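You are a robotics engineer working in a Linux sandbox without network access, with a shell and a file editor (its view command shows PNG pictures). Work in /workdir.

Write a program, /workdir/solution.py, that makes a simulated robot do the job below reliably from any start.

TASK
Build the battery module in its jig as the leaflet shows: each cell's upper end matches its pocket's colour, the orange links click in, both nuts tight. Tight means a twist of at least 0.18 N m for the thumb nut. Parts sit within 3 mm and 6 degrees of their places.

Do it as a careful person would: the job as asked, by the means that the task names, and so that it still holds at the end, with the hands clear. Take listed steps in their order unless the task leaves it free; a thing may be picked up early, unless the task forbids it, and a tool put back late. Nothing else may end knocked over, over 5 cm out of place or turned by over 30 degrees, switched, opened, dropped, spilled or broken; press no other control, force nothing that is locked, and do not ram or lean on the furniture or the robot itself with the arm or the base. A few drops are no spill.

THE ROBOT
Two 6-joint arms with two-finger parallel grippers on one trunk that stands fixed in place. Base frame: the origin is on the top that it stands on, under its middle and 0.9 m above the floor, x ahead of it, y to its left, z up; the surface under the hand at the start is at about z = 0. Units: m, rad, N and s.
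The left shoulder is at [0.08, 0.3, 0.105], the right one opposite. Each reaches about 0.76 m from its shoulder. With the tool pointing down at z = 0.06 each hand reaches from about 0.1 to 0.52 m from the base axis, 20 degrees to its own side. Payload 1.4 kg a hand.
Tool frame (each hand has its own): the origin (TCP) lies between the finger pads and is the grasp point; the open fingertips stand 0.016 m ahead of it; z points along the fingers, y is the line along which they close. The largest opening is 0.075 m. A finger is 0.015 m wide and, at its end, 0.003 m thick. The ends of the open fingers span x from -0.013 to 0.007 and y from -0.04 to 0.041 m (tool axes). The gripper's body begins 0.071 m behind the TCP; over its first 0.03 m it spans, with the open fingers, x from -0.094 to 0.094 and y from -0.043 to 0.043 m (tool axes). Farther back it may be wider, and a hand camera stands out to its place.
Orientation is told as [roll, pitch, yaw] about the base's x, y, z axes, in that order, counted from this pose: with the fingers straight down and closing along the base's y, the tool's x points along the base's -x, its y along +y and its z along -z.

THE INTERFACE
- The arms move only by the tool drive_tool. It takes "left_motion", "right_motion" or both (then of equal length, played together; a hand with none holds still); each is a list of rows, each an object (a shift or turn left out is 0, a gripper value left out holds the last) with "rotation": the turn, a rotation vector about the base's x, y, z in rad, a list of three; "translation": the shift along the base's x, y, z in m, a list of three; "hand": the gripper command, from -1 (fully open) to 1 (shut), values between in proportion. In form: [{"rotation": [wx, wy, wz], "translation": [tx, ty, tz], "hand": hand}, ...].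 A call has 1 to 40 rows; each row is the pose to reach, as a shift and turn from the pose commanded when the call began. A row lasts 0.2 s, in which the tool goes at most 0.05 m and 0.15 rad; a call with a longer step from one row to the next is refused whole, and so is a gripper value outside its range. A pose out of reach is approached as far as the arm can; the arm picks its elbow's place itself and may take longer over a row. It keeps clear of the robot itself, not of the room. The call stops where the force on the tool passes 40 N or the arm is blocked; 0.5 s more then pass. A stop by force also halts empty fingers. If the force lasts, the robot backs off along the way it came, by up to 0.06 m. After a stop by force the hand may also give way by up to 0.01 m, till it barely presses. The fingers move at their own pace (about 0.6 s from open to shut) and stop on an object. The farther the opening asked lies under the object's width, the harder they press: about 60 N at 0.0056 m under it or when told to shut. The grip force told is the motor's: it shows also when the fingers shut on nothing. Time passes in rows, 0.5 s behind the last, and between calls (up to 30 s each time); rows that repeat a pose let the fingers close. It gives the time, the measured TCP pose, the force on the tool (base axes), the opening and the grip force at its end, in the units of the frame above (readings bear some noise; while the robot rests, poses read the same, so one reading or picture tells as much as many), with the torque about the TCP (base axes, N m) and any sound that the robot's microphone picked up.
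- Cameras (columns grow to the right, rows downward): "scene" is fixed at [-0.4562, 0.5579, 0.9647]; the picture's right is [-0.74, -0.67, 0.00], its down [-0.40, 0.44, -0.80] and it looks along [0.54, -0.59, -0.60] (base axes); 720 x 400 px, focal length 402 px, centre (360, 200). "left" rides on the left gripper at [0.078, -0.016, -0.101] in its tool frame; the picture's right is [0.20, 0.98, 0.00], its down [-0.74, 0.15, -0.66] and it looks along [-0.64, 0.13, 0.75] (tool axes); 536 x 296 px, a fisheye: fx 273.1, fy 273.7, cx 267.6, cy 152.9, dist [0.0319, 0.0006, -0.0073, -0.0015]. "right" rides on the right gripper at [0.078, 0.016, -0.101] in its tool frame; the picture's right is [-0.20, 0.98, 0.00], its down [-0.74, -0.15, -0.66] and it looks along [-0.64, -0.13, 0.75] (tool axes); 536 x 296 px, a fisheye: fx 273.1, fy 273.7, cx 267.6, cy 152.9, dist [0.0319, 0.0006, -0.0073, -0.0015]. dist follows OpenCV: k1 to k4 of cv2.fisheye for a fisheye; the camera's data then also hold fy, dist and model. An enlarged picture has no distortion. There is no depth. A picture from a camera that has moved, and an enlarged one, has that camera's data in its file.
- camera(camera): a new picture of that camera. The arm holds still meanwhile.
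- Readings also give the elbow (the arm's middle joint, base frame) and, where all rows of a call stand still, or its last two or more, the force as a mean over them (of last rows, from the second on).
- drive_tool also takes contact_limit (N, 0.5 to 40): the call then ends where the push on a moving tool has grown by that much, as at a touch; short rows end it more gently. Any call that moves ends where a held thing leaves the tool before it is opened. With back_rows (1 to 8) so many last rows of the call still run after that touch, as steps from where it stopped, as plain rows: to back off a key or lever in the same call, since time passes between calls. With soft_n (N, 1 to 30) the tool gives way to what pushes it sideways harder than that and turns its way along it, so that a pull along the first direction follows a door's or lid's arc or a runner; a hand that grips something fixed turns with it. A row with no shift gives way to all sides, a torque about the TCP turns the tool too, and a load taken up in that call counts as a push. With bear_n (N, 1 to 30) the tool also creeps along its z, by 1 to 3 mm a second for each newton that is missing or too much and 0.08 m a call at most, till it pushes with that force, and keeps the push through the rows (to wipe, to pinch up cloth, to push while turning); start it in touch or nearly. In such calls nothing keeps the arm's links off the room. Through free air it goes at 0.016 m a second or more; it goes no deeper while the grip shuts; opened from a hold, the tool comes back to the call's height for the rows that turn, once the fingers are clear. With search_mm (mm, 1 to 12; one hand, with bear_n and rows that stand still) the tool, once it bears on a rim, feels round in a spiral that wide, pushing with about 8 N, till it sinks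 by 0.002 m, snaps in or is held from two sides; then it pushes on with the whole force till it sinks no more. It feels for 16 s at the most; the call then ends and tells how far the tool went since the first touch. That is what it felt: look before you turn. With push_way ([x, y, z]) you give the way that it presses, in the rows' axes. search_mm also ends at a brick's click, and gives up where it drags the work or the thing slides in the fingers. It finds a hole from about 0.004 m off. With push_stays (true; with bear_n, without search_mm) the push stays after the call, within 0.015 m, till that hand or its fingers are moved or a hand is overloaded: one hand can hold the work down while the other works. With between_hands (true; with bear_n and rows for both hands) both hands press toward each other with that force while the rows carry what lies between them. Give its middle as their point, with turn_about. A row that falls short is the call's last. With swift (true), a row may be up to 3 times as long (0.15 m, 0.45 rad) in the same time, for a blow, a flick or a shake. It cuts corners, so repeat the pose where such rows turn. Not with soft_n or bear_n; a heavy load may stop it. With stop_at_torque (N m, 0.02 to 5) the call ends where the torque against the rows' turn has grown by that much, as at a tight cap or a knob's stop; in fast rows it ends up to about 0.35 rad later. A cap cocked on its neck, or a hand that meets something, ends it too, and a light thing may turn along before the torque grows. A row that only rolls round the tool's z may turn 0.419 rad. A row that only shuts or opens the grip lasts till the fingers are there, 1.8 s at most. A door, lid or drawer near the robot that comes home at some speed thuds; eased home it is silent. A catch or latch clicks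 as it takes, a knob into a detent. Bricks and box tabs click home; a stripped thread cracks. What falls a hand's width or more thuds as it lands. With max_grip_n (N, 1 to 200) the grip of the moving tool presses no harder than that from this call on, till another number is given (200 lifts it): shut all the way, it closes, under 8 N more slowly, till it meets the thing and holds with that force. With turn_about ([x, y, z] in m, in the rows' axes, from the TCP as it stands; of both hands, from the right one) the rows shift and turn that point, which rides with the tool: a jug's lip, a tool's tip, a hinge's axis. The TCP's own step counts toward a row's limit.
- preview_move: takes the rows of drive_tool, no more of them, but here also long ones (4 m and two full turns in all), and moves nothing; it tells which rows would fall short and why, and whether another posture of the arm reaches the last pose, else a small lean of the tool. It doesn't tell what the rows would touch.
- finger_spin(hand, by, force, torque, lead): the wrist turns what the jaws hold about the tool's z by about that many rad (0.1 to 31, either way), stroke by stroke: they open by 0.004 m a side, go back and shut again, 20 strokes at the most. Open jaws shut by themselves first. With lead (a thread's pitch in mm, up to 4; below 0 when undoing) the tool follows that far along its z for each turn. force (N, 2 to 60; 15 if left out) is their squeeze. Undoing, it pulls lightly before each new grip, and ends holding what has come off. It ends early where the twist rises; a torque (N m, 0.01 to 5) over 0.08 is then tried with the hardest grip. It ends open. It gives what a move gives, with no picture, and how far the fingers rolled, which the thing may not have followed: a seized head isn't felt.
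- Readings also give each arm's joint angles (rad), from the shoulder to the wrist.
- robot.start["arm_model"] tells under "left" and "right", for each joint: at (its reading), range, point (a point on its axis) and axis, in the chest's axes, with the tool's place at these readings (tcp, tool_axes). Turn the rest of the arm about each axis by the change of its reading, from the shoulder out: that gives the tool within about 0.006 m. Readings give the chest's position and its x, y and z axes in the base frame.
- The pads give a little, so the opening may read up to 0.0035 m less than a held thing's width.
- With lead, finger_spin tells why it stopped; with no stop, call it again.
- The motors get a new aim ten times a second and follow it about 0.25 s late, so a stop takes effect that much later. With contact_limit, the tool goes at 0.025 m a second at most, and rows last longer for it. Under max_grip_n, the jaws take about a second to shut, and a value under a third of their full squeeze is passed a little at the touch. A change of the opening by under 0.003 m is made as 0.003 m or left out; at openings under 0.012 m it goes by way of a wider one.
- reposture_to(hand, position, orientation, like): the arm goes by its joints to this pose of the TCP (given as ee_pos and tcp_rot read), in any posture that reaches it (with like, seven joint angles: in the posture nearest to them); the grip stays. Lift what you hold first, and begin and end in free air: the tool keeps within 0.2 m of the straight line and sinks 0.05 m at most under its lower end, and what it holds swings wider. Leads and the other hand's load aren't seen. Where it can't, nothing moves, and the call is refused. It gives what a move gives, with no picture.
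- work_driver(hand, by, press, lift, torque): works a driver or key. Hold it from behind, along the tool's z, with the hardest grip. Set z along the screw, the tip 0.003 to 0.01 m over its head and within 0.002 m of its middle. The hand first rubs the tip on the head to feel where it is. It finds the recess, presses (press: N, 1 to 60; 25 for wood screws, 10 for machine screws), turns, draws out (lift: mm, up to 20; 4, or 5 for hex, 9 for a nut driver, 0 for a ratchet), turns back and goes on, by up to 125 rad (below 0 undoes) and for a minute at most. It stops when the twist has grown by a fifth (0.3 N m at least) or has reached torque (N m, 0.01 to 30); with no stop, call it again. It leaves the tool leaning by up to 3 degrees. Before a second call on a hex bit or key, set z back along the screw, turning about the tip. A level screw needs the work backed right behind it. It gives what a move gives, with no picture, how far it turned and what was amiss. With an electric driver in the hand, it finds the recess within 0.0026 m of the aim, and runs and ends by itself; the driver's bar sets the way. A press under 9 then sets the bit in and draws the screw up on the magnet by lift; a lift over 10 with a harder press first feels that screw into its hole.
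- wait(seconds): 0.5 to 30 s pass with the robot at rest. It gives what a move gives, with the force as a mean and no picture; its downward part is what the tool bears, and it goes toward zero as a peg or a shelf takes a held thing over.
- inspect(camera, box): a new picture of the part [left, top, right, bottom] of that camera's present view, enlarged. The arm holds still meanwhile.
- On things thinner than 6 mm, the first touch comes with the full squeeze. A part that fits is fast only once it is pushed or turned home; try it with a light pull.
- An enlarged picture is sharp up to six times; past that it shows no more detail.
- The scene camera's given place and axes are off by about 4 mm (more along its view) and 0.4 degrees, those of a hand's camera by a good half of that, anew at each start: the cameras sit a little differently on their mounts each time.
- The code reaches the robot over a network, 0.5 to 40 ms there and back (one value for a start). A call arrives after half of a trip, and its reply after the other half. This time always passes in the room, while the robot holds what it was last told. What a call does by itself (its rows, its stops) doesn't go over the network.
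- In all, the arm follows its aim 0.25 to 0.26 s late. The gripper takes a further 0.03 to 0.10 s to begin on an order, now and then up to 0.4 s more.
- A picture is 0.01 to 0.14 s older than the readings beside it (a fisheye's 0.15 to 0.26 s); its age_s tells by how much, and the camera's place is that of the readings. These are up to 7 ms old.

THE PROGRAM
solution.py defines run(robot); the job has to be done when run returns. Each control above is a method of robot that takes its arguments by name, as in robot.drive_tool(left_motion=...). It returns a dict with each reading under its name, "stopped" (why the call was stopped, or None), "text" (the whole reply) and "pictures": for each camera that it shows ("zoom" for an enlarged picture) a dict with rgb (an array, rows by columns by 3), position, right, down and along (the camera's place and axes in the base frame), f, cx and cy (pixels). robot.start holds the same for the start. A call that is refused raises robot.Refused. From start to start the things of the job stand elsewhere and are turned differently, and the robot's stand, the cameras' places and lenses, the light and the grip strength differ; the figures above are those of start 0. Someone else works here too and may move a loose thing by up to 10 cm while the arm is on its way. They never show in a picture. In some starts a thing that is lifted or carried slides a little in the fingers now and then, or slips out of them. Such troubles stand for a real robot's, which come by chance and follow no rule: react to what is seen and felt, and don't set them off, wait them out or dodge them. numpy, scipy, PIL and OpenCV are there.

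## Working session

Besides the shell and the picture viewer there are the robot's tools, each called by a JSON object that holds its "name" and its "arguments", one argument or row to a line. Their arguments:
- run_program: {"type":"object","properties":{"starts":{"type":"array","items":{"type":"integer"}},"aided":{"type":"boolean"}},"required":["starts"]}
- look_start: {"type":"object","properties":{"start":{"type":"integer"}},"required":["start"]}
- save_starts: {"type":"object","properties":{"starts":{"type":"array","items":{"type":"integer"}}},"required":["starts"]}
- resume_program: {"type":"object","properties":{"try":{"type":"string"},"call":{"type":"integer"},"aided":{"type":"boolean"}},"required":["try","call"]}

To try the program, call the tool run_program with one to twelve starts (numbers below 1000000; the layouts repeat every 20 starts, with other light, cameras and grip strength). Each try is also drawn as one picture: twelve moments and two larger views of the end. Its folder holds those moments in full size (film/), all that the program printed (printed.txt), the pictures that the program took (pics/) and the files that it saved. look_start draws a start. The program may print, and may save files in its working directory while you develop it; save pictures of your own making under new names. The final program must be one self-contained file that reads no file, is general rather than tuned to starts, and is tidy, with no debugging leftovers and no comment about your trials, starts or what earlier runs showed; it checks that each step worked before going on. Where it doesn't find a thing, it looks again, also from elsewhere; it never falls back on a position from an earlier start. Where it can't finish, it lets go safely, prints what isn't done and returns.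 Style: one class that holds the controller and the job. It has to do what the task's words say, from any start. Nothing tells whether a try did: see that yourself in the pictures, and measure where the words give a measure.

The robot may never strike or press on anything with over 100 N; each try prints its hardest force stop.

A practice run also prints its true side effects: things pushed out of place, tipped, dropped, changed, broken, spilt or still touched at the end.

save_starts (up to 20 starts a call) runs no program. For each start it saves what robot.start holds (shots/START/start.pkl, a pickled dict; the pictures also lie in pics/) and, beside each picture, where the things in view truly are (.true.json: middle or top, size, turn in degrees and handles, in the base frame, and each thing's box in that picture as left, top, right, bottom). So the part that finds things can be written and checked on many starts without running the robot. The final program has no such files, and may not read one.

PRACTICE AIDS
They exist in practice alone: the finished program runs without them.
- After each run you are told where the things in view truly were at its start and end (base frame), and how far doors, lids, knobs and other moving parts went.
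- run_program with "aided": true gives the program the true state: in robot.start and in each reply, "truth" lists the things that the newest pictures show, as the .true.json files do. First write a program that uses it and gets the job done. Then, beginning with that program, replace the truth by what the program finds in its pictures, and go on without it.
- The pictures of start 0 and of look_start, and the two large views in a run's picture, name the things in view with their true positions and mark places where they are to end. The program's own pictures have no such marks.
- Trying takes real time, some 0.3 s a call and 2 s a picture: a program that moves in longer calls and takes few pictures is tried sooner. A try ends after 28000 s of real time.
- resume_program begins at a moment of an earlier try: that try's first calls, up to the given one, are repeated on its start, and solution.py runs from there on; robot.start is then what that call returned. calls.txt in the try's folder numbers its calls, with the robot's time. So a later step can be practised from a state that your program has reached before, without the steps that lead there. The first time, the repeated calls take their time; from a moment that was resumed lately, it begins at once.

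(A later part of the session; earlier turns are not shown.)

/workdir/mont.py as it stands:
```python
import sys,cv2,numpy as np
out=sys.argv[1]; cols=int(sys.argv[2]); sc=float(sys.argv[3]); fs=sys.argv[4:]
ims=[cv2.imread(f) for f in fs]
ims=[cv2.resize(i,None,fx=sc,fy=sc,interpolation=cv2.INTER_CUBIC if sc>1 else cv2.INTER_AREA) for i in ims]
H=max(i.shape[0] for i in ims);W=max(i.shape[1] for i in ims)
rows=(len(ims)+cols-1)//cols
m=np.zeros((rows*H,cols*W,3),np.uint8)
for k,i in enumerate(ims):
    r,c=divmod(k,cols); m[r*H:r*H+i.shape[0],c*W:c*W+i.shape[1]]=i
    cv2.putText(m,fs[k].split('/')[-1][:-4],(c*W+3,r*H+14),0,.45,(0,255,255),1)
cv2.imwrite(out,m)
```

{"name": "run_program", "arguments": {
  "starts": [0],
  "aided": true
}}

```text
start 0: the program ran to its end; ended at 42 s after 44 calls; force stops 0; side effects: none; picture: runs/004_start0/film.png
truly, at the start (base frame, m): module cell middle [0.284, 0.401, 0.045], turned -90.0 degrees; module cell middle [0.284, 0.329, 0.045], turned -90.0 degrees; module cell middle [0.284, 0.365, 0.045], turned -90.0 degrees; module cell middle [0.284, 0.293, 0.045], turned -90.0 degrees; module cell middle [0.284, 0.257, 0.045], turned -90.0 degrees; module cell middle [0.328, 0.401, 0.045], turned -90.0 degrees; module cell middle [0.328, 0.329, 0.045], turned -90.0 degrees; module cell middle [0.328, 0.365, 0.045], turned -90.0 degrees; module cell middle [0.328, 0.293, 0.045], turned -90.0 degrees; module cell middle [0.328, 0.257, 0.045], turned -90.0 degrees; upper cell holder middle [0.356, 0.127, 0.018], turned -90.0 degrees; protection board middle [0.386, 0.329, 0.023], turned -90.0 degrees; module lid middle [0.382, -0.214, 0.026], turned -90.0 degrees; cell link middle [0.286,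 -0.132, 0.019], turned -90.0 degrees; cell link middle [0.286, -0.17, 0.019], turned -90.0 degrees; cell link middle [0.286, -0.208, 0.019], turned -90.0 degrees
truly, at the end (base frame, m): module cell middle [0.284, 0.401, 0.045], turned -90.0 degrees; module cell middle [0.284, 0.329, 0.045], turned -90.0 degrees; module cell middle [0.284, 0.365, 0.045], turned -90.0 degrees; module cell middle [0.284, 0.293, 0.045], turned -90.0 degrees; module cell middle [0.284, 0.257, 0.045], turned -90.0 degrees; module cell middle [0.328, 0.401, 0.045], turned -90.0 degrees; module cell middle [0.328, 0.329, 0.045], turned -90.0 degrees; module cell middle [0.328, 0.365, 0.045], turned -90.0 degrees; module cell middle [0.328, 0.293, 0.045], turned -90.0 degrees; module cell middle [0.328, 0.257, 0.045], turned -90.0 degrees; upper cell holder middle [0.356, 0.127, 0.018], turned -90.0 degrees; protection board middle [0.386, 0.329, 0.023], turned -90.0 degrees; module lid middle [0.382, -0.214, 0.026], turned -90.0 degrees; cell link middle [0.286, -0.132, 0.019], turned -90.0 degrees; cell link middle [0.286, -0.17, 0.019], turned -90.0 degrees; cell link middle [0.286, -0.208, 0.019], turned -90.0 degrees
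644] [0.004, -0.002, 0.794] [1.7, -0.9, 1.5] None []
  look 8 [130, 0, 400, 150] (536, 536, 3) 448.3 274.0 422.2 0.85
left [0.28, 0.1, 0.21] [0, -0.8, 0] -> [0.2812, 0.1001, 0.2092] [0.0, -0.796, 0.005] [1.1, -2.4, 3.6] None []
  look 9 [100, 60, 400, 250] (536, 536, 3) 421.2 306.1 263.6 1.01
  look 10 [200, 100, 380, 200] (536, 536, 3) 772.1 196.7 276.6 0.73
left [0.28, 0.1, 0.24] [0, -1.0, 0] -> [0.2795, 0.1006, 0.2404] [-0.005, -0.997, 0.007] [0.2, -1.4, 1.2] None []
  look 11 [200, 70, 380, 190] (536, 536, 3) 758.4 196.7 338.2 0.77
left [0.28, 0.0, 0.24] [0, -1.0, 0] -> [0.2805, 0.0019, 0.2409] [0.0, -0.996, 0.002] [1.7, 3.6, -3.0] None []
  look 12 [200, 70, 380, 190] (536, 536, 3) 758.4 196.7 338.2 0.79
left [0.28, 0.0, 0.2] [0, -0.7, 0] -> [0.2793, 0.0004, 0.2021] [-0.003, -0.703, 0.002] [-0.2, -4.3, 2.6] None []
  look 13 [200, 70, 380, 190] (536, 536, 3) 758.4 196.7 338.2 0.67
left [0.26, 0.3, 0.165] [0, 0, 0] -> [0.2581, 0.3, 0.1636] [0.005, -0.002, 0.007] [-2.2, -1.8, -1.9] None []
right [0.28, -0.21, 0.16] [0, 0, 0] -> [0.2816, -0.2116, 0.1596] [0.005, 0.0, 0.003] [1.4, -0.1, -0.3] None []
  look 14 [130, 0, 400, 150] (536, 536, 3) 448.3 274.0 422.2 0.8
right [0.24, -0.21, 0.12] [0, 0, 0] -> [0.2422, -0.2106, 0.1193] [0.007, 0.002, 0.002] [4.5, 0.4, 2.0] None []
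  look 15 [130, 0, 400, 150] (536, 536, 3) 448.3 274.0 422.2 0.76
right [0.24, -0.19, 0.07] [0, 0, 0] -> [0.2409, -0.1902, 0.0702] [0.009, -0.001, 0.004] [-2.5, -2.5, -0.5] None []
  look 16 [130, 0, 400, 150] (536, 536, 3) 448.3 274.0 422.2 0.73
right [0.28, -0.16, 0.1] [0, 0, 1.57] -> [0.2798, -0.161, 0.0994] [-0.002, 0.002, 1.565] [-4.6, -3.3, -2.5] None []
  look 17 [130, 0, 400, 150] (536, 536, 3) 448.3 274.0 422.2 0.84
right [0.28, -0.08, 0.06] [0, 0, 1.57] -> [0.2788, -0.0808, 0.0611] [0.0, 0.002, 1.571] [-3.7, -3.8, -2.3] None []
  look 18 [130, 0, 400, 150] (536, 536, 3) 448.3 274.0 422.2 0.75
right [0.26, -0.06, 0.06] [0, 0, 0] -> [0.2593, -0.0594, 0.0591] [-0.002, 0.003, 0.008] [1.7, 1.9, 0.1] None []
right [0.26, -0.06, 0.04] [0, -0.6, -0.5] -> [0.2603, -0.0584, 0.0428] [0.011, -0.593, -0.501] [0.5, -0.4, 1.3] None []
  look 19 [0, 0, 268, 200] (536, 536, 3) 312.0 535.4 380.9 0.97
right [0.26, -0.06, 0.04] [0, -0.8, 0.5] -> [0.2603, -0.0595, 0.0424] [-0.002, -0.803, 0.499] [-0.1, 1.2, 2.4] None []
  look 20 [268, 0, 536, 200] (536, 536, 3) 310.3 -0.6 380.8 0.95
right [0.26, -0.15, 0.14] [0, 0, 0] -> [0.2602, -0.1511, 0.1409] [-0.005, -0.003, 0.005] [-1.1, 0.9, -0.3] None []
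```

```bash
cd /workdir; ls runs/004_start0 runs/004_start0/pics | grep -v json | tr '\n' ' '; head -30 runs/004_start0/printed.txt | cut -c1-400
```

```text
runs/004_start0: calls.txt film film.png log.pkl pics printed.txt solution.py  runs/004_start0/pics: 000_left.png 000_right.png 000_scene.png 002_zoom.png 003_zoom.png 005_zoom.png 007_zoom.png 010_zoom.png 012_zoom.png 014_zoom.png 017_zoom.png 019_zoom.png 022_zoom.png 023_zoom.png 025_zoom.png 027_zoom.png 029_zoom.png 033_zoom.png 035_zoom.png 037_zoom.png 040_zoom.png 042_zoom.png 046_zoom.png 048_zoom.png /workdir/runs/004_start0 True
left [0.3, 0.3, 0.165] [0, 0, 0] -> [0.2996, 0.2994, 0.1631] [0.0, 0.007, 0.0] [-1.5, -0.7, -2.5] None []
  look 0 [130, 0, 400, 150] (536, 536, 3) 448.3 274.0 422.2 1.23
dict_keys(['stopped', 'text', '1.64 times; it has an f, cx and cy of its own', 'truth', 'pictures'])
  look 1 [0, 0, 536, 296] (536, 536, 3) 155.6 266.9 274.6 1.14
-60 is not a number from 0 to 296
left [0.26, 0.32, 0.165] [0, 0, 0] -> [0.2616, 0.3194, 0.1649] [0.001, 0.002, 0.002] [3.1, -0.3, 2.1] None []
  look 2 [160, 20, 400, 150] (536, 536, 3) 527.9 236.3 420.6 0.85
left [0.24, 0.13, 0.165] [0, 0, 0] -> [0.2381, 0.1306, 0.1649] [-0.005, 0.008, 0.0] [-1.7, 2.1, -2.3] None []
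  look 3 [130, 0, 400, 150] (536, 536, 3) 448.3 274.0 422.2 1.02
left [0.2, 0.13, 0.165] [0, 0, 0] -> [0.1999, 0.1285, 0.1651] [-0.007, 0.007, 0.0] [4.5, -2.1, 2.7] None []
  look 4 [130, 0, 400, 150] (536, 536, 3) 448.3 274.0 422.2 1.03
left [0.27, 0.13, 0.165] [0, 0, -1.57] -> [0.2698, 0.1305, 0.1657] [0.0, -0.002, -1.564] [-0.1, 0.8, -0.3] None []
  look 5 [130, 0, 400, 150] (536, 536, 3) 448.3 274.0 422.2 0.87
left [0.3, 0.2, 0.165] [0, 0, -1.57] -> [0.3013, 0.2006, 0.1663] [0.0, 0.003, -1.565] [1.2, -1.2, 0.7] None []
  look 6 [130, 0, 400, 150] (536, 536, 3) 448.3 274.0 422.2 0.82
left [0.27, 0.1, 0.165] [0, 0, -0.8] -> [0.2699, 0.1006, 0.1665] [0.0, -0.005, -0.803] [-2.7, 2.9, -3.1] None []
  look 7 [130, 0, 400, 150] (536, 536, 3) 448.3 274.0 422.2 1.18
left [0.25, 0.1, 0.165] [0, 0, 0.8] -> [0.2505, 0.0996, 0.1644] [0.004, -0.002, 0.794] [1.7, -0.9, 1.5] None []
  look 8 [130, 0, 400, 150] (536, 536, 3) 448.3 274.0 422.2 0.85
left [0.28, 0.1, 0.21] [0, -0.8, 0] -> [0.2812, 0.1001, 0.2092] [0.0, -0.796, 0.005] [1.1, -2.4, 3.6] None []
  look 9 [100, 60, 400, 250] (536, 536, 3) 421.2 306.1 263.6 1.01
  look 10 [200, 100, 380, 200] (536, 536, 3) 772.1 196.7 276.6 0.73
left [0.28, 0.1, 0.24] [0, -1.0, 0] -> [0.2795, 0.1006, 0.2404] [-0.005, -0.997, 0.007] [0.2, -1.4, 1.2] None []
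  look 11 [200, 70, 380, 190] (536, 536, 3) 758.4 196.7 338.2 0.77
left [0.28, 0.0, 0.24] [0, -1.0, 0] -> [0.2805, 0.0019, 0.2409] [0.0, -0.996, 0.002] [1.7, 3.6, -3.0] None []
  look 12 [200, 70, 380, 190] (536, 536, 3) 758.4 196.7 338.2 0.79
left [0.28, 0.0, 0.2] [0, -0.7, 0] -> [0.2793, 0.0004, 0.2021] [-0.003, -0.703, 0.002] [-0.2, -4.3, 2.6] None []
  look 13 [200, 70, 380, 190] (536, 536, 3) 758.4 196.7 338.2 0.67
left [0.26, 0.3, 0.165] [0, 0, 0] -> [0.2581, 0.3, 0.1636] [0.005, -0.002, 0.007] [-2.2, -1.8, -1.9] None []
```

```bash
cd /workdir; python3 - <<'E'
import pickle,cv2,numpy as np
L=pickle.load(open('runs/004_start0/log.pkl','rb'))
for i,l in enumerate(L): cv2.imwrite(f'pics/a{i:02d}.png',l['pic']['rgb'][...,::-1])
for i in (9,10,11,12,13): cv2.imwrite(f'pics/b{i:02d}.png',L[i]['pic']['rgb'][::-1,::-1,::-1])
E
python3 mont.py pics/m.png 2 1.5 pics/b1[0-3].png; python3 mont.py pics/m2.png 3 1 pics/a0[0-8].png;  python3 mont.py pics/m3.png 3 1.1 pics/a1[5-9].png pics/a20.png
```

```text
(no output)
```

View /workdir/pics/m.png

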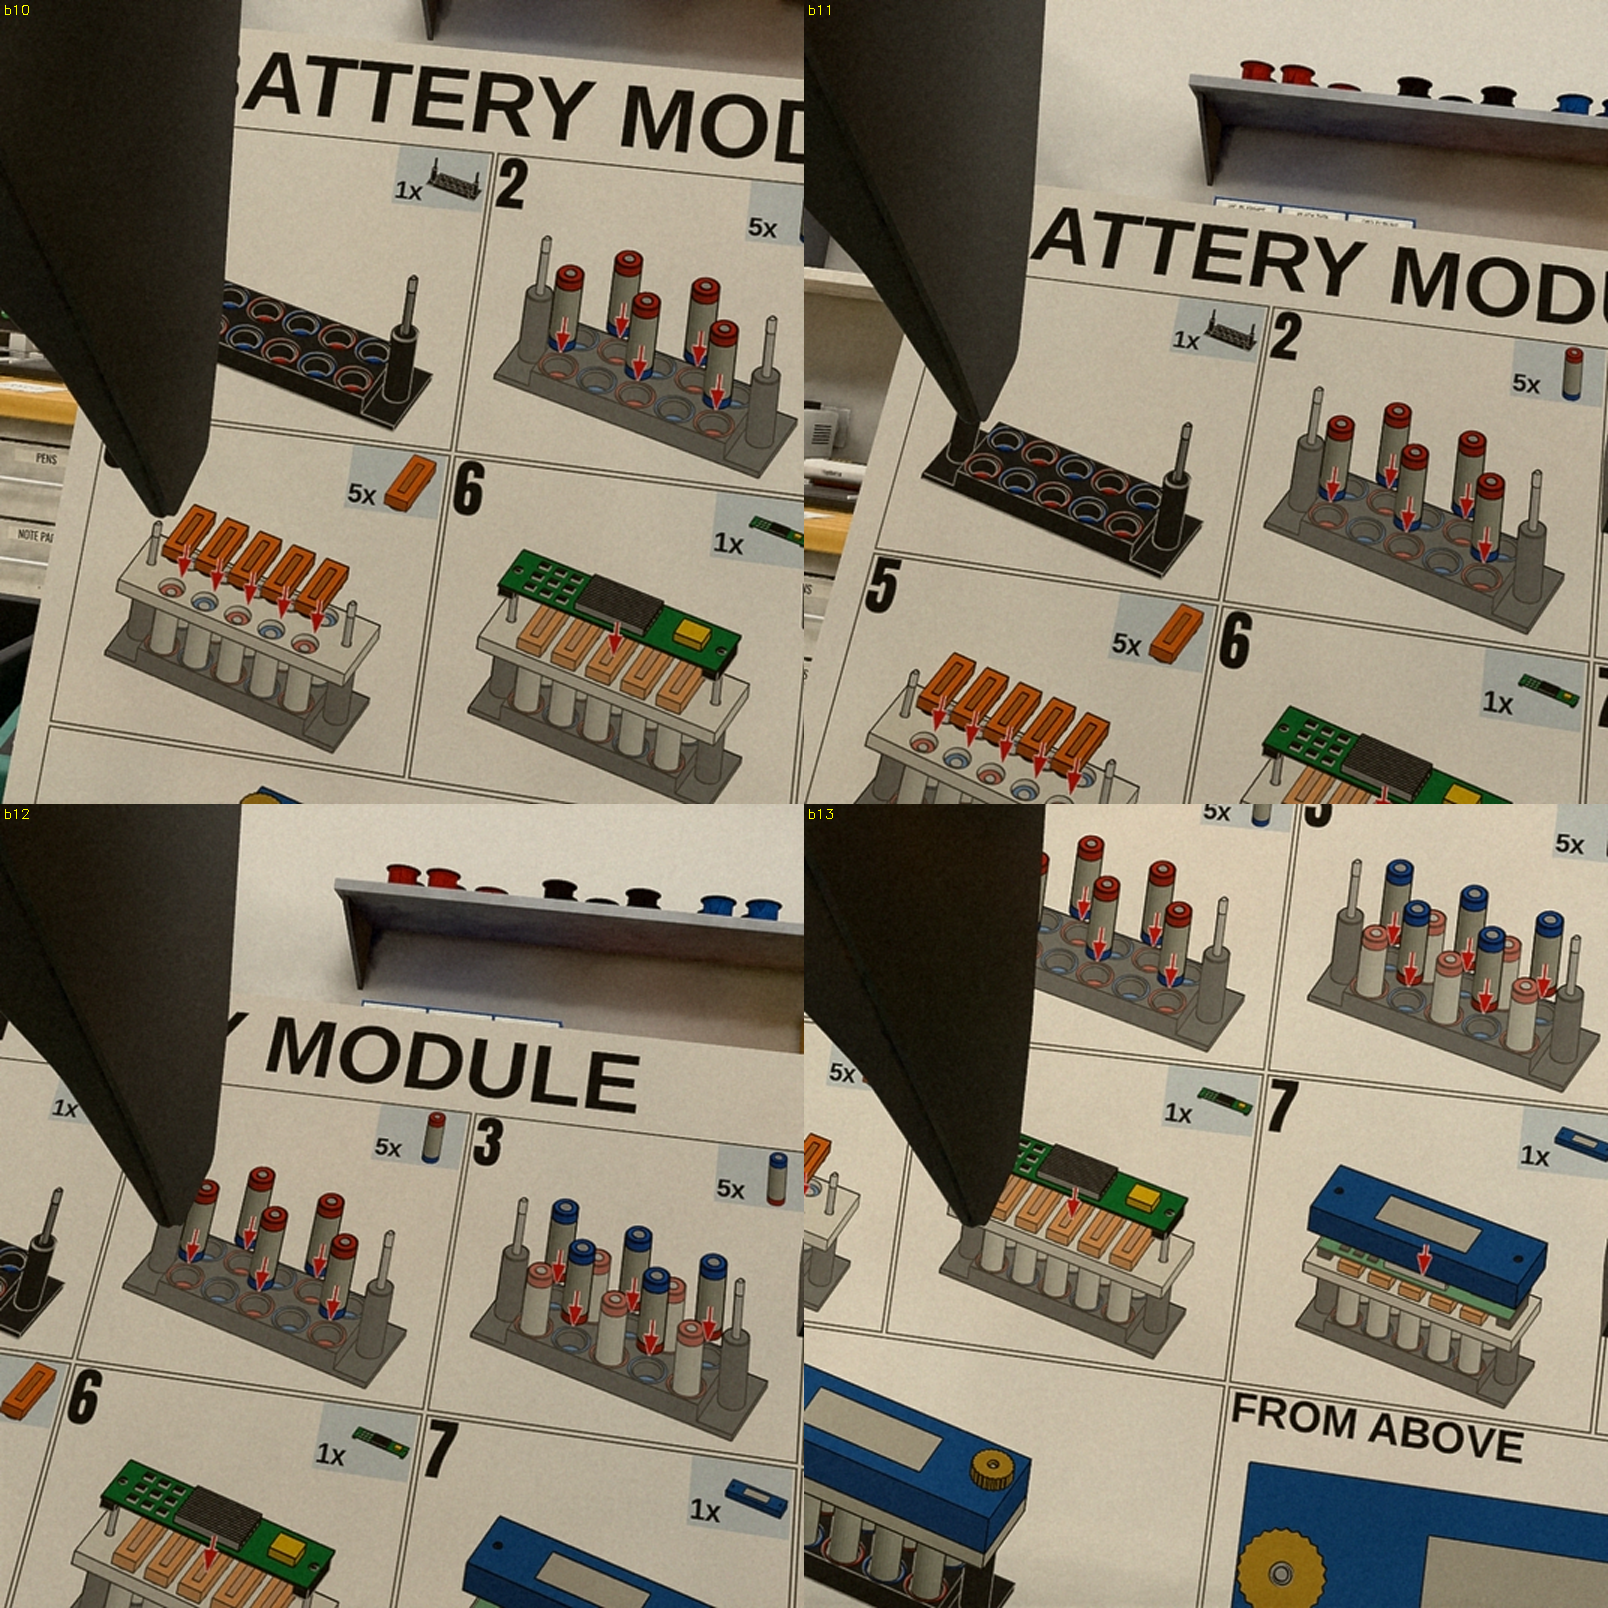

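View /workdir/pics/m2.png

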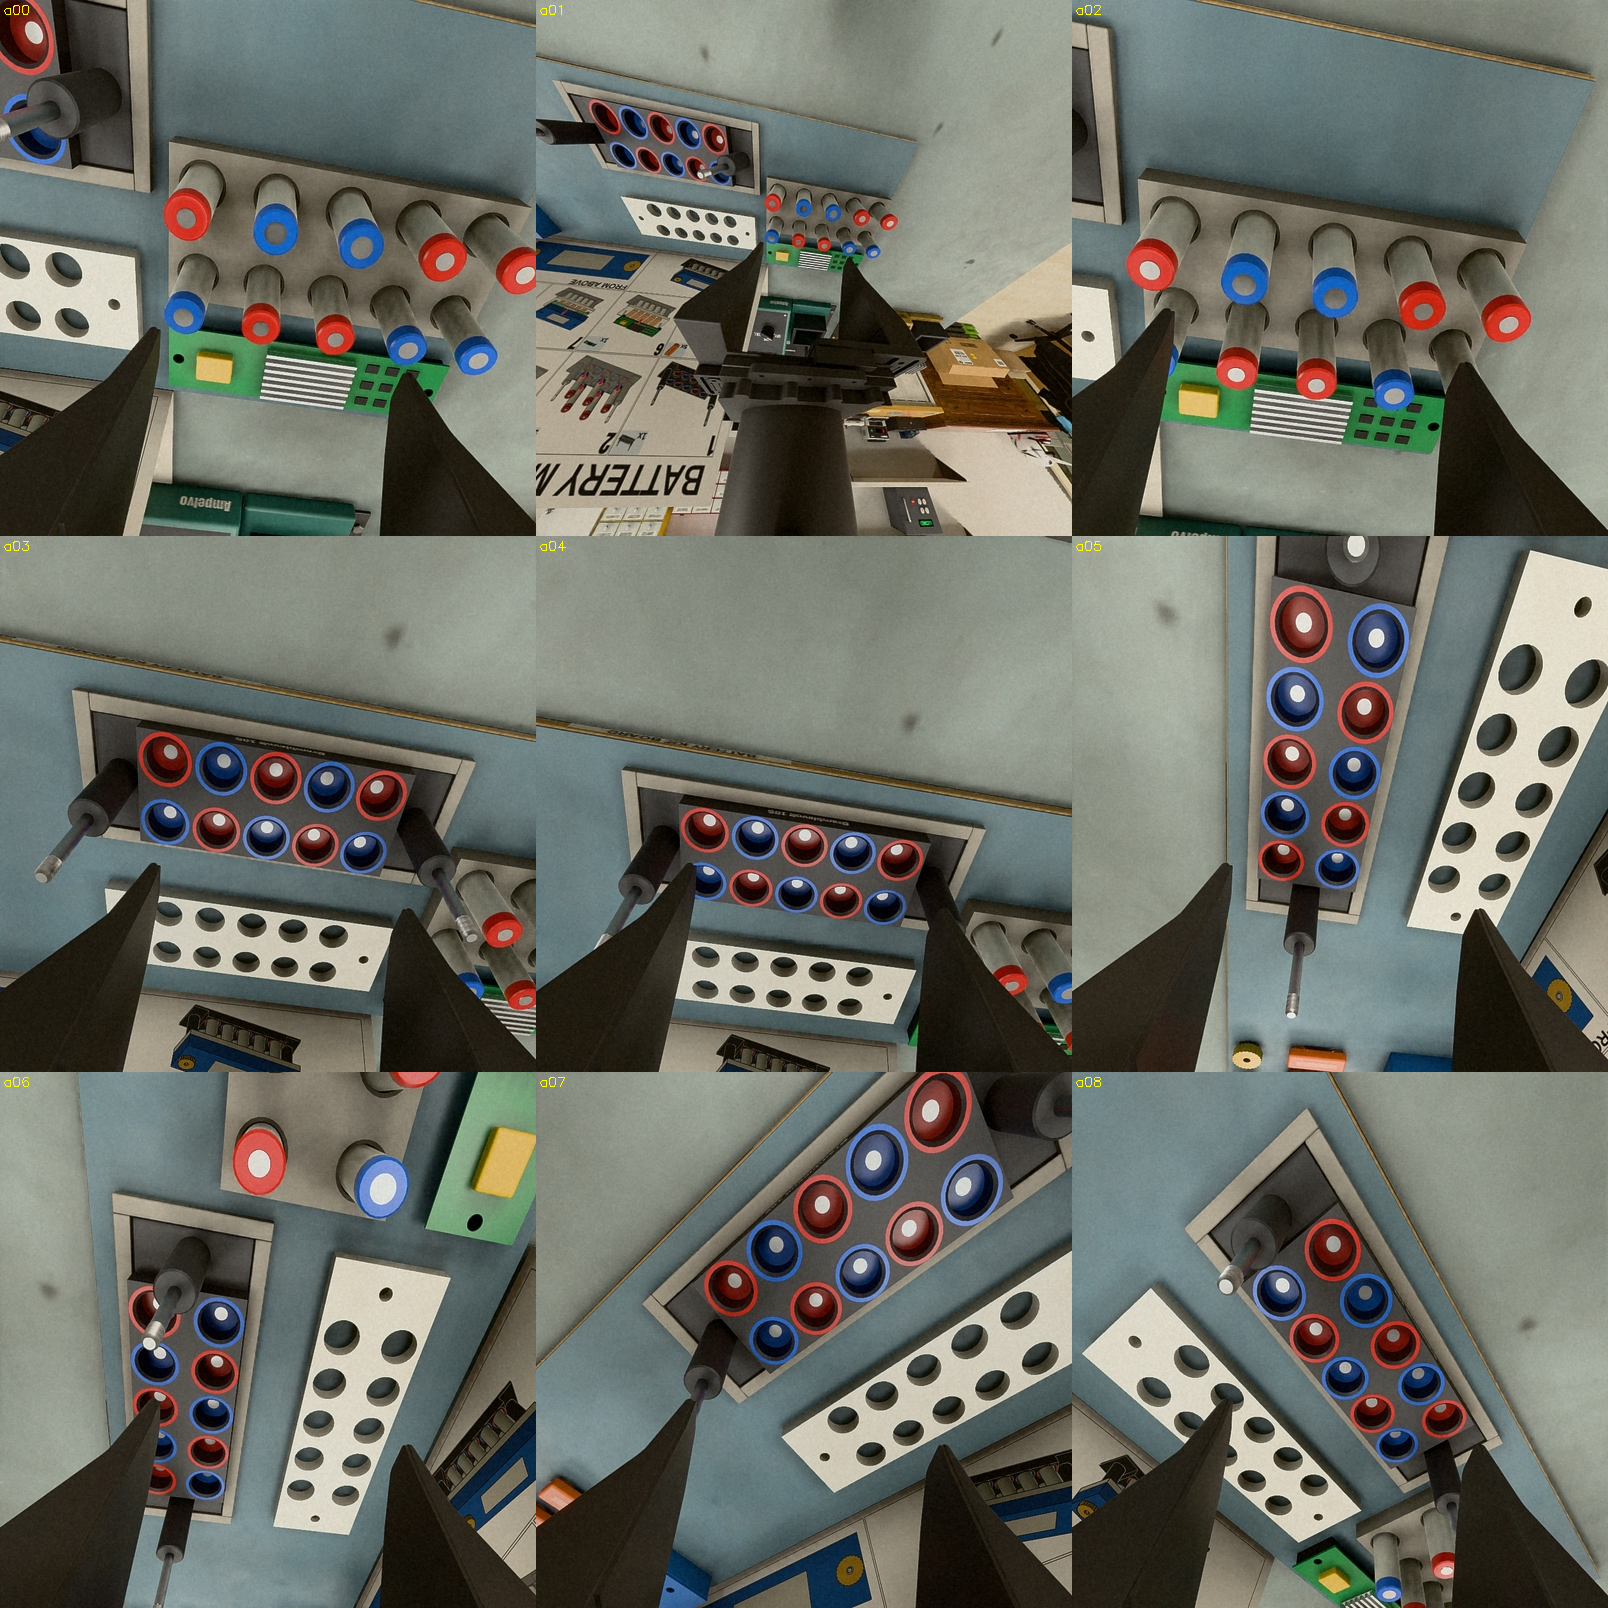

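View /workdir/pics/m3.png

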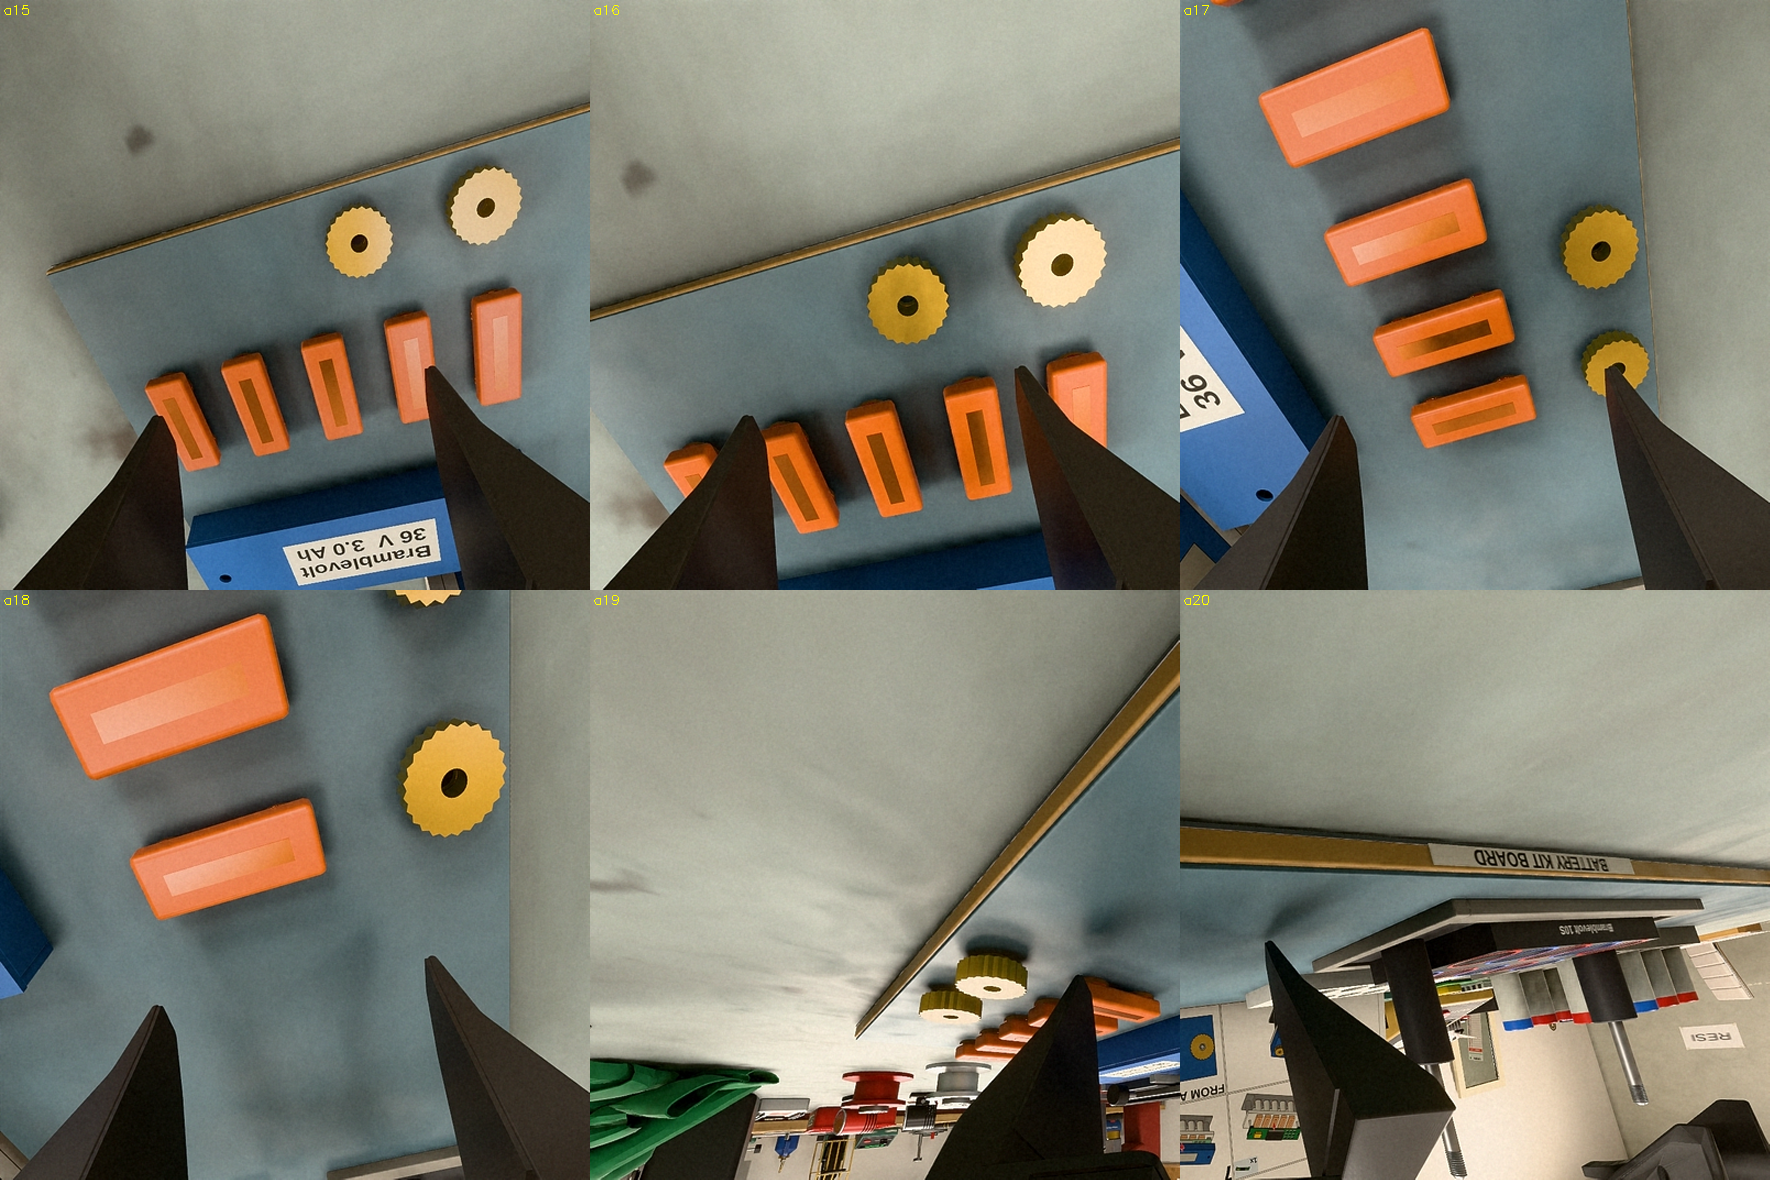

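```bash
mkdir -p /workdir/dev; cd /workdir/dev; cat > geo.py <<'E'
import numpy as np, cv2, pickle
from scipy.spatial.transform import Rotation as Rot
from scipy.optimize import least_squares
np.set_printoptions(precision=4,suppress=True,linewidth=160)
def pose(R=np.eye(3),p=(0,0,0)):
    T=np.eye(4);T[:3,:3]=R;T[:3,3]=p;return T
def inv(T): return pose(T[:3,:3].T,-T[:3,:3].T@T[:3,3])
def app(T,P): return np.asarray(P)@T[:3,:3].T+T[:3,3]
def exp6(x): return pose(Rot.from_rotvec(x[3:]).as_matrix(),x[:3])
def log6(T): return np.r_[T[:3,3],Rot.from_matrix(T[:3,:3]).as_rotvec()]
R0=np.diag([-1.,1,-1])
def rpy2R(r): return Rot.from_euler('xyz',r).as_matrix()@R0
def campose(p):
    R=np.c_[p['right'],p['down'],p['along']];u,_,v=np.linalg.svd(R);return pose(u@v,p['position'])
def proj(p,Pc): 
    Pc=np.asarray(Pc);return Pc[...,:2]/Pc[...,2:]*p['f']+[p['cx']-.5,p['cy']-.5]
def rays(p,uv):
    uv=np.asarray(uv,float);return np.c_[(uv-[p['cx']-.5,p['cy']-.5])/p['f'],np.ones(len(uv))]
LUM=np.array([1,1,1])/3;RED=np.array([1,-.5,-.5]);BLUE=np.array([-.7,-.3,1]);ORG=np.array([1,0,-1.]);GRN=np.array([-.5,1,-.5]);YEL=np.array([.5,.5,-1])
def circle(c,r,w,n=24):
    a=np.arange(n)*2*np.pi/n;O=np.c_[np.cos(a),np.sin(a),0*a]
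    return np.c_[c+r*O,np.c_[-O[:,1],O[:,0],0*a],O,np.tile(w,(n,1))]
def seg(a,b,o,w,n=10):
    a=np.array(a,float);b=np.array(b,float);t=(np.arange(n)[:,None]+.5)/n;d=(b-a)/np.linalg.norm(b-a)
    return np.c_[a+t*(b-a),np.tile(np.r_[d,o,w],(n,1))]
def rect(c,hx,hy,w,nx=8,ny=20):
    c=np.array(c)
    return np.vstack([seg(c+[s*hx,-hy,0],c+[s*hx,hy,0],[s,0,0],w,ny) for s in(-1,1)]+[seg(c+[-hx,s*hy,0],c+[hx,s*hy,0],[0,s,0],w,nx) for s in(-1,1)])
def cyl(c,r,z0,z1,eye,w,n=8):
    d=eye[:2]-np.array(c[:2]);D=np.linalg.norm(d);a0=np.arctan2(d[1],d[0]);out=[]
    for s in(-1,1):
        a=a0+s*np.arccos(min(1,r/D));o=np.array([np.cos(a),np.sin(a),0]);b=np.array([c[0],c[1],0])+r*o
        out.append(seg(b+[0,0,z0],b+[0,0,z1],o,w,n))
    return np.vstack(out)
def match(p,T,E,W,thr=6):
    img=p.setdefault('_f',cv2.GaussianBlur(p['rgb'].astype(np.float32),(0,0),.7))
    uv=proj(p,app(T,E[:,:3]));t=proj(p,app(T,E[:,:3]+1e-4*E[:,3:6]))-uv;o=proj(p,app(T,E[:,:3]+1e-4*E[:,6:9]))-uv
    n=np.c_[t[:,1],-t[:,0]];n/=np.linalg.norm(n,axis=1)[:,None];n*=np.sign((n*o).sum(1))[:,None]
    s=np.arange(-W-1,W+1.01,.5);q=(uv[:,None]+s[None,:,None]*n[:,None]).astype(np.float32)
    pr=cv2.remap(img,q[...,0],q[...,1],cv2.INTER_LINEAR,borderMode=cv2.BORDER_REPLICATE)
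    v=(pr*E[:,None,9:12]).sum(2);g=v[:,:-2]-v[:,2:];s=s[1:-1]
    k=np.argmax(g[:,1:-1]*(1-.3*(s[1:-1]/W)**2),1)+1;i=np.arange(len(k))
    a,b,c=g[i,k-1],g[i,k],g[i,k+1];d=s[k]+.5*np.clip(.5*(a-c)/np.minimum(a-2*b+c,-1e-6),-1,1)
    ok=(b>thr)&(b>=a)&(b>=c)&(uv>2).all(1)&(uv<533).all(1)
    return uv+d[:,None]*n,n,ok
def draw(p,items,sc=2):
    im=cv2.resize(p['rgb'][...,::-1].copy(),None,fx=sc,fy=sc,interpolation=cv2.INTER_CUBIC)
    for uv,col in items:
        for u in uv:
            if np.abs(u).max()<5000: cv2.circle(im,tuple(np.round(((u+.5)*sc-.5)*16).astype(int)),16,col,-1,cv2.LINE_AA,4)
    return im
E
cat > fit1.py <<'E'
from geo import *
L=pickle.load(open('../runs/004_start0/log.pkl','rb'))
# ring centres (near row y-..y+, far row y-..y+)
C={3:(0,536,{0:(166,759),4:(380,795),5:(167,823),9:(363,852),2:(276,777),7:(266,837)}),
4:(536,536,{0:(704,828),4:(899,860),5:(707,881),9:(883,906),2:(804,845)}),
5:(1072,536,{0:(1280,861),4:(1301,623),5:(1337,869),9:(1378,640),2:(1289,761)}),
6:(0,1072,{5:(205,1485),9:(218,1323),7:(211,1415),2:(155,1408),3:(155,1363)}),
7:(536,1072,{0:(730,1287),4:(937,1109),5:(774,1340),9:(973,1190),2:(822,1208)}),
8:(1072,1072,{0:(1443,1418),4:(1332,1249),5:(1396,1446),9:(1278,1292),2:(1395,1344)})}
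C[8]=(1072,1072,{4:(1443,1418),0:(1332,1249),9:(1396,1446),5:(1278,1292),2:(1395,1344)})
par=dict(jx=.272,jy=.127,py=.026,px=.028,zr=.03,ro=.012,ri=.0102,hr=.0085,hpy=.026,hpx=.028,sy=.08,sr=.0035,fr=.0035,fz=.016,
 posty=.08,pr=.009,pz=.07,tr=.003,tz=.125,fx=.036,fy=.101,fh=.018)
def rings(g): return np.array([[g['jx']+(i//5-.5)*g['px'],g['jy']+(i%5-2)*g['py'],g['zr']] for i in range(10)])
T={}
for k,(ox,oy,d) in C.items():
    p=L[k]['pic'];P=rings(par)[list(d)];uv=np.array(list(d.values()),float)-[ox,oy];T0=inv(campose(p))
    f=lambda x:np.r_[(proj(p,app(exp6(x)@T0,P))-uv).ravel(),x[:3]*30,x[3:]*10]
    r=least_squares(f,np.zeros(6));T[k]=exp6(r.x)@T0;print(k,r.x,np.abs(r.fun).max(),inv(T[k])[:3,3],p['position'])
    # back-project holder
    im=draw(p,[(proj(p,app(T[k],rect([.356,.127,.024],.03,.095,LUM)[:,:3])),(0,0,255))]+[(proj(p,app(T[k],circle(c,.012,RED)[:,:3])),(0,255,0)) for c in rings(par)],1)
    cv2.imwrite(f'../pics/f{k}.png',im)
pickle.dump((T,par),open('T1.pkl','wb'))
E
python3 fit1.py; cd ..; python3 mont.py pics/m.png 3 1 pics/f[3-8].png
```

```text
3 [ 0.0113 -0.0485 -0.0368 -0.1637  0.0007 -0.0567] 2.440454235736979 [0.2218 0.1134 0.2597] [0.1603 0.1148 0.2665]
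4 [ 0.0051 -0.0393 -0.0326 -0.108   0.0244 -0.0372] 2.705740817796652 [0.1729 0.1165 0.262 ] [0.1219 0.1134 0.2667]
5 [-0.0258  0.0287 -0.0223  0.091   0.0581 -0.0006] 2.9533872116783755 [0.2759 0.2165 0.2296] [0.2526 0.2088 0.2668]
6 [-0.0153  0.029  -0.0368  0.0978  0.0476 -0.0132] 1.1464234955631696 [0.2993 0.274  0.2206] [0.2842 0.2783 0.2674]
7 [-0.0455 -0.0136 -0.0309 -0.0469  0.1362  0.0522] 3.9408026087610892 [0.2531 0.162  0.2453] [0.2034 0.1458 0.267 ]
8 [ 0.0427  0.0077 -0.0322  0.0202 -0.0761 -0.1079] 1.9831050893273527 [0.2476 0.0231 0.2307] [0.2068 0.0318 0.2651]
```

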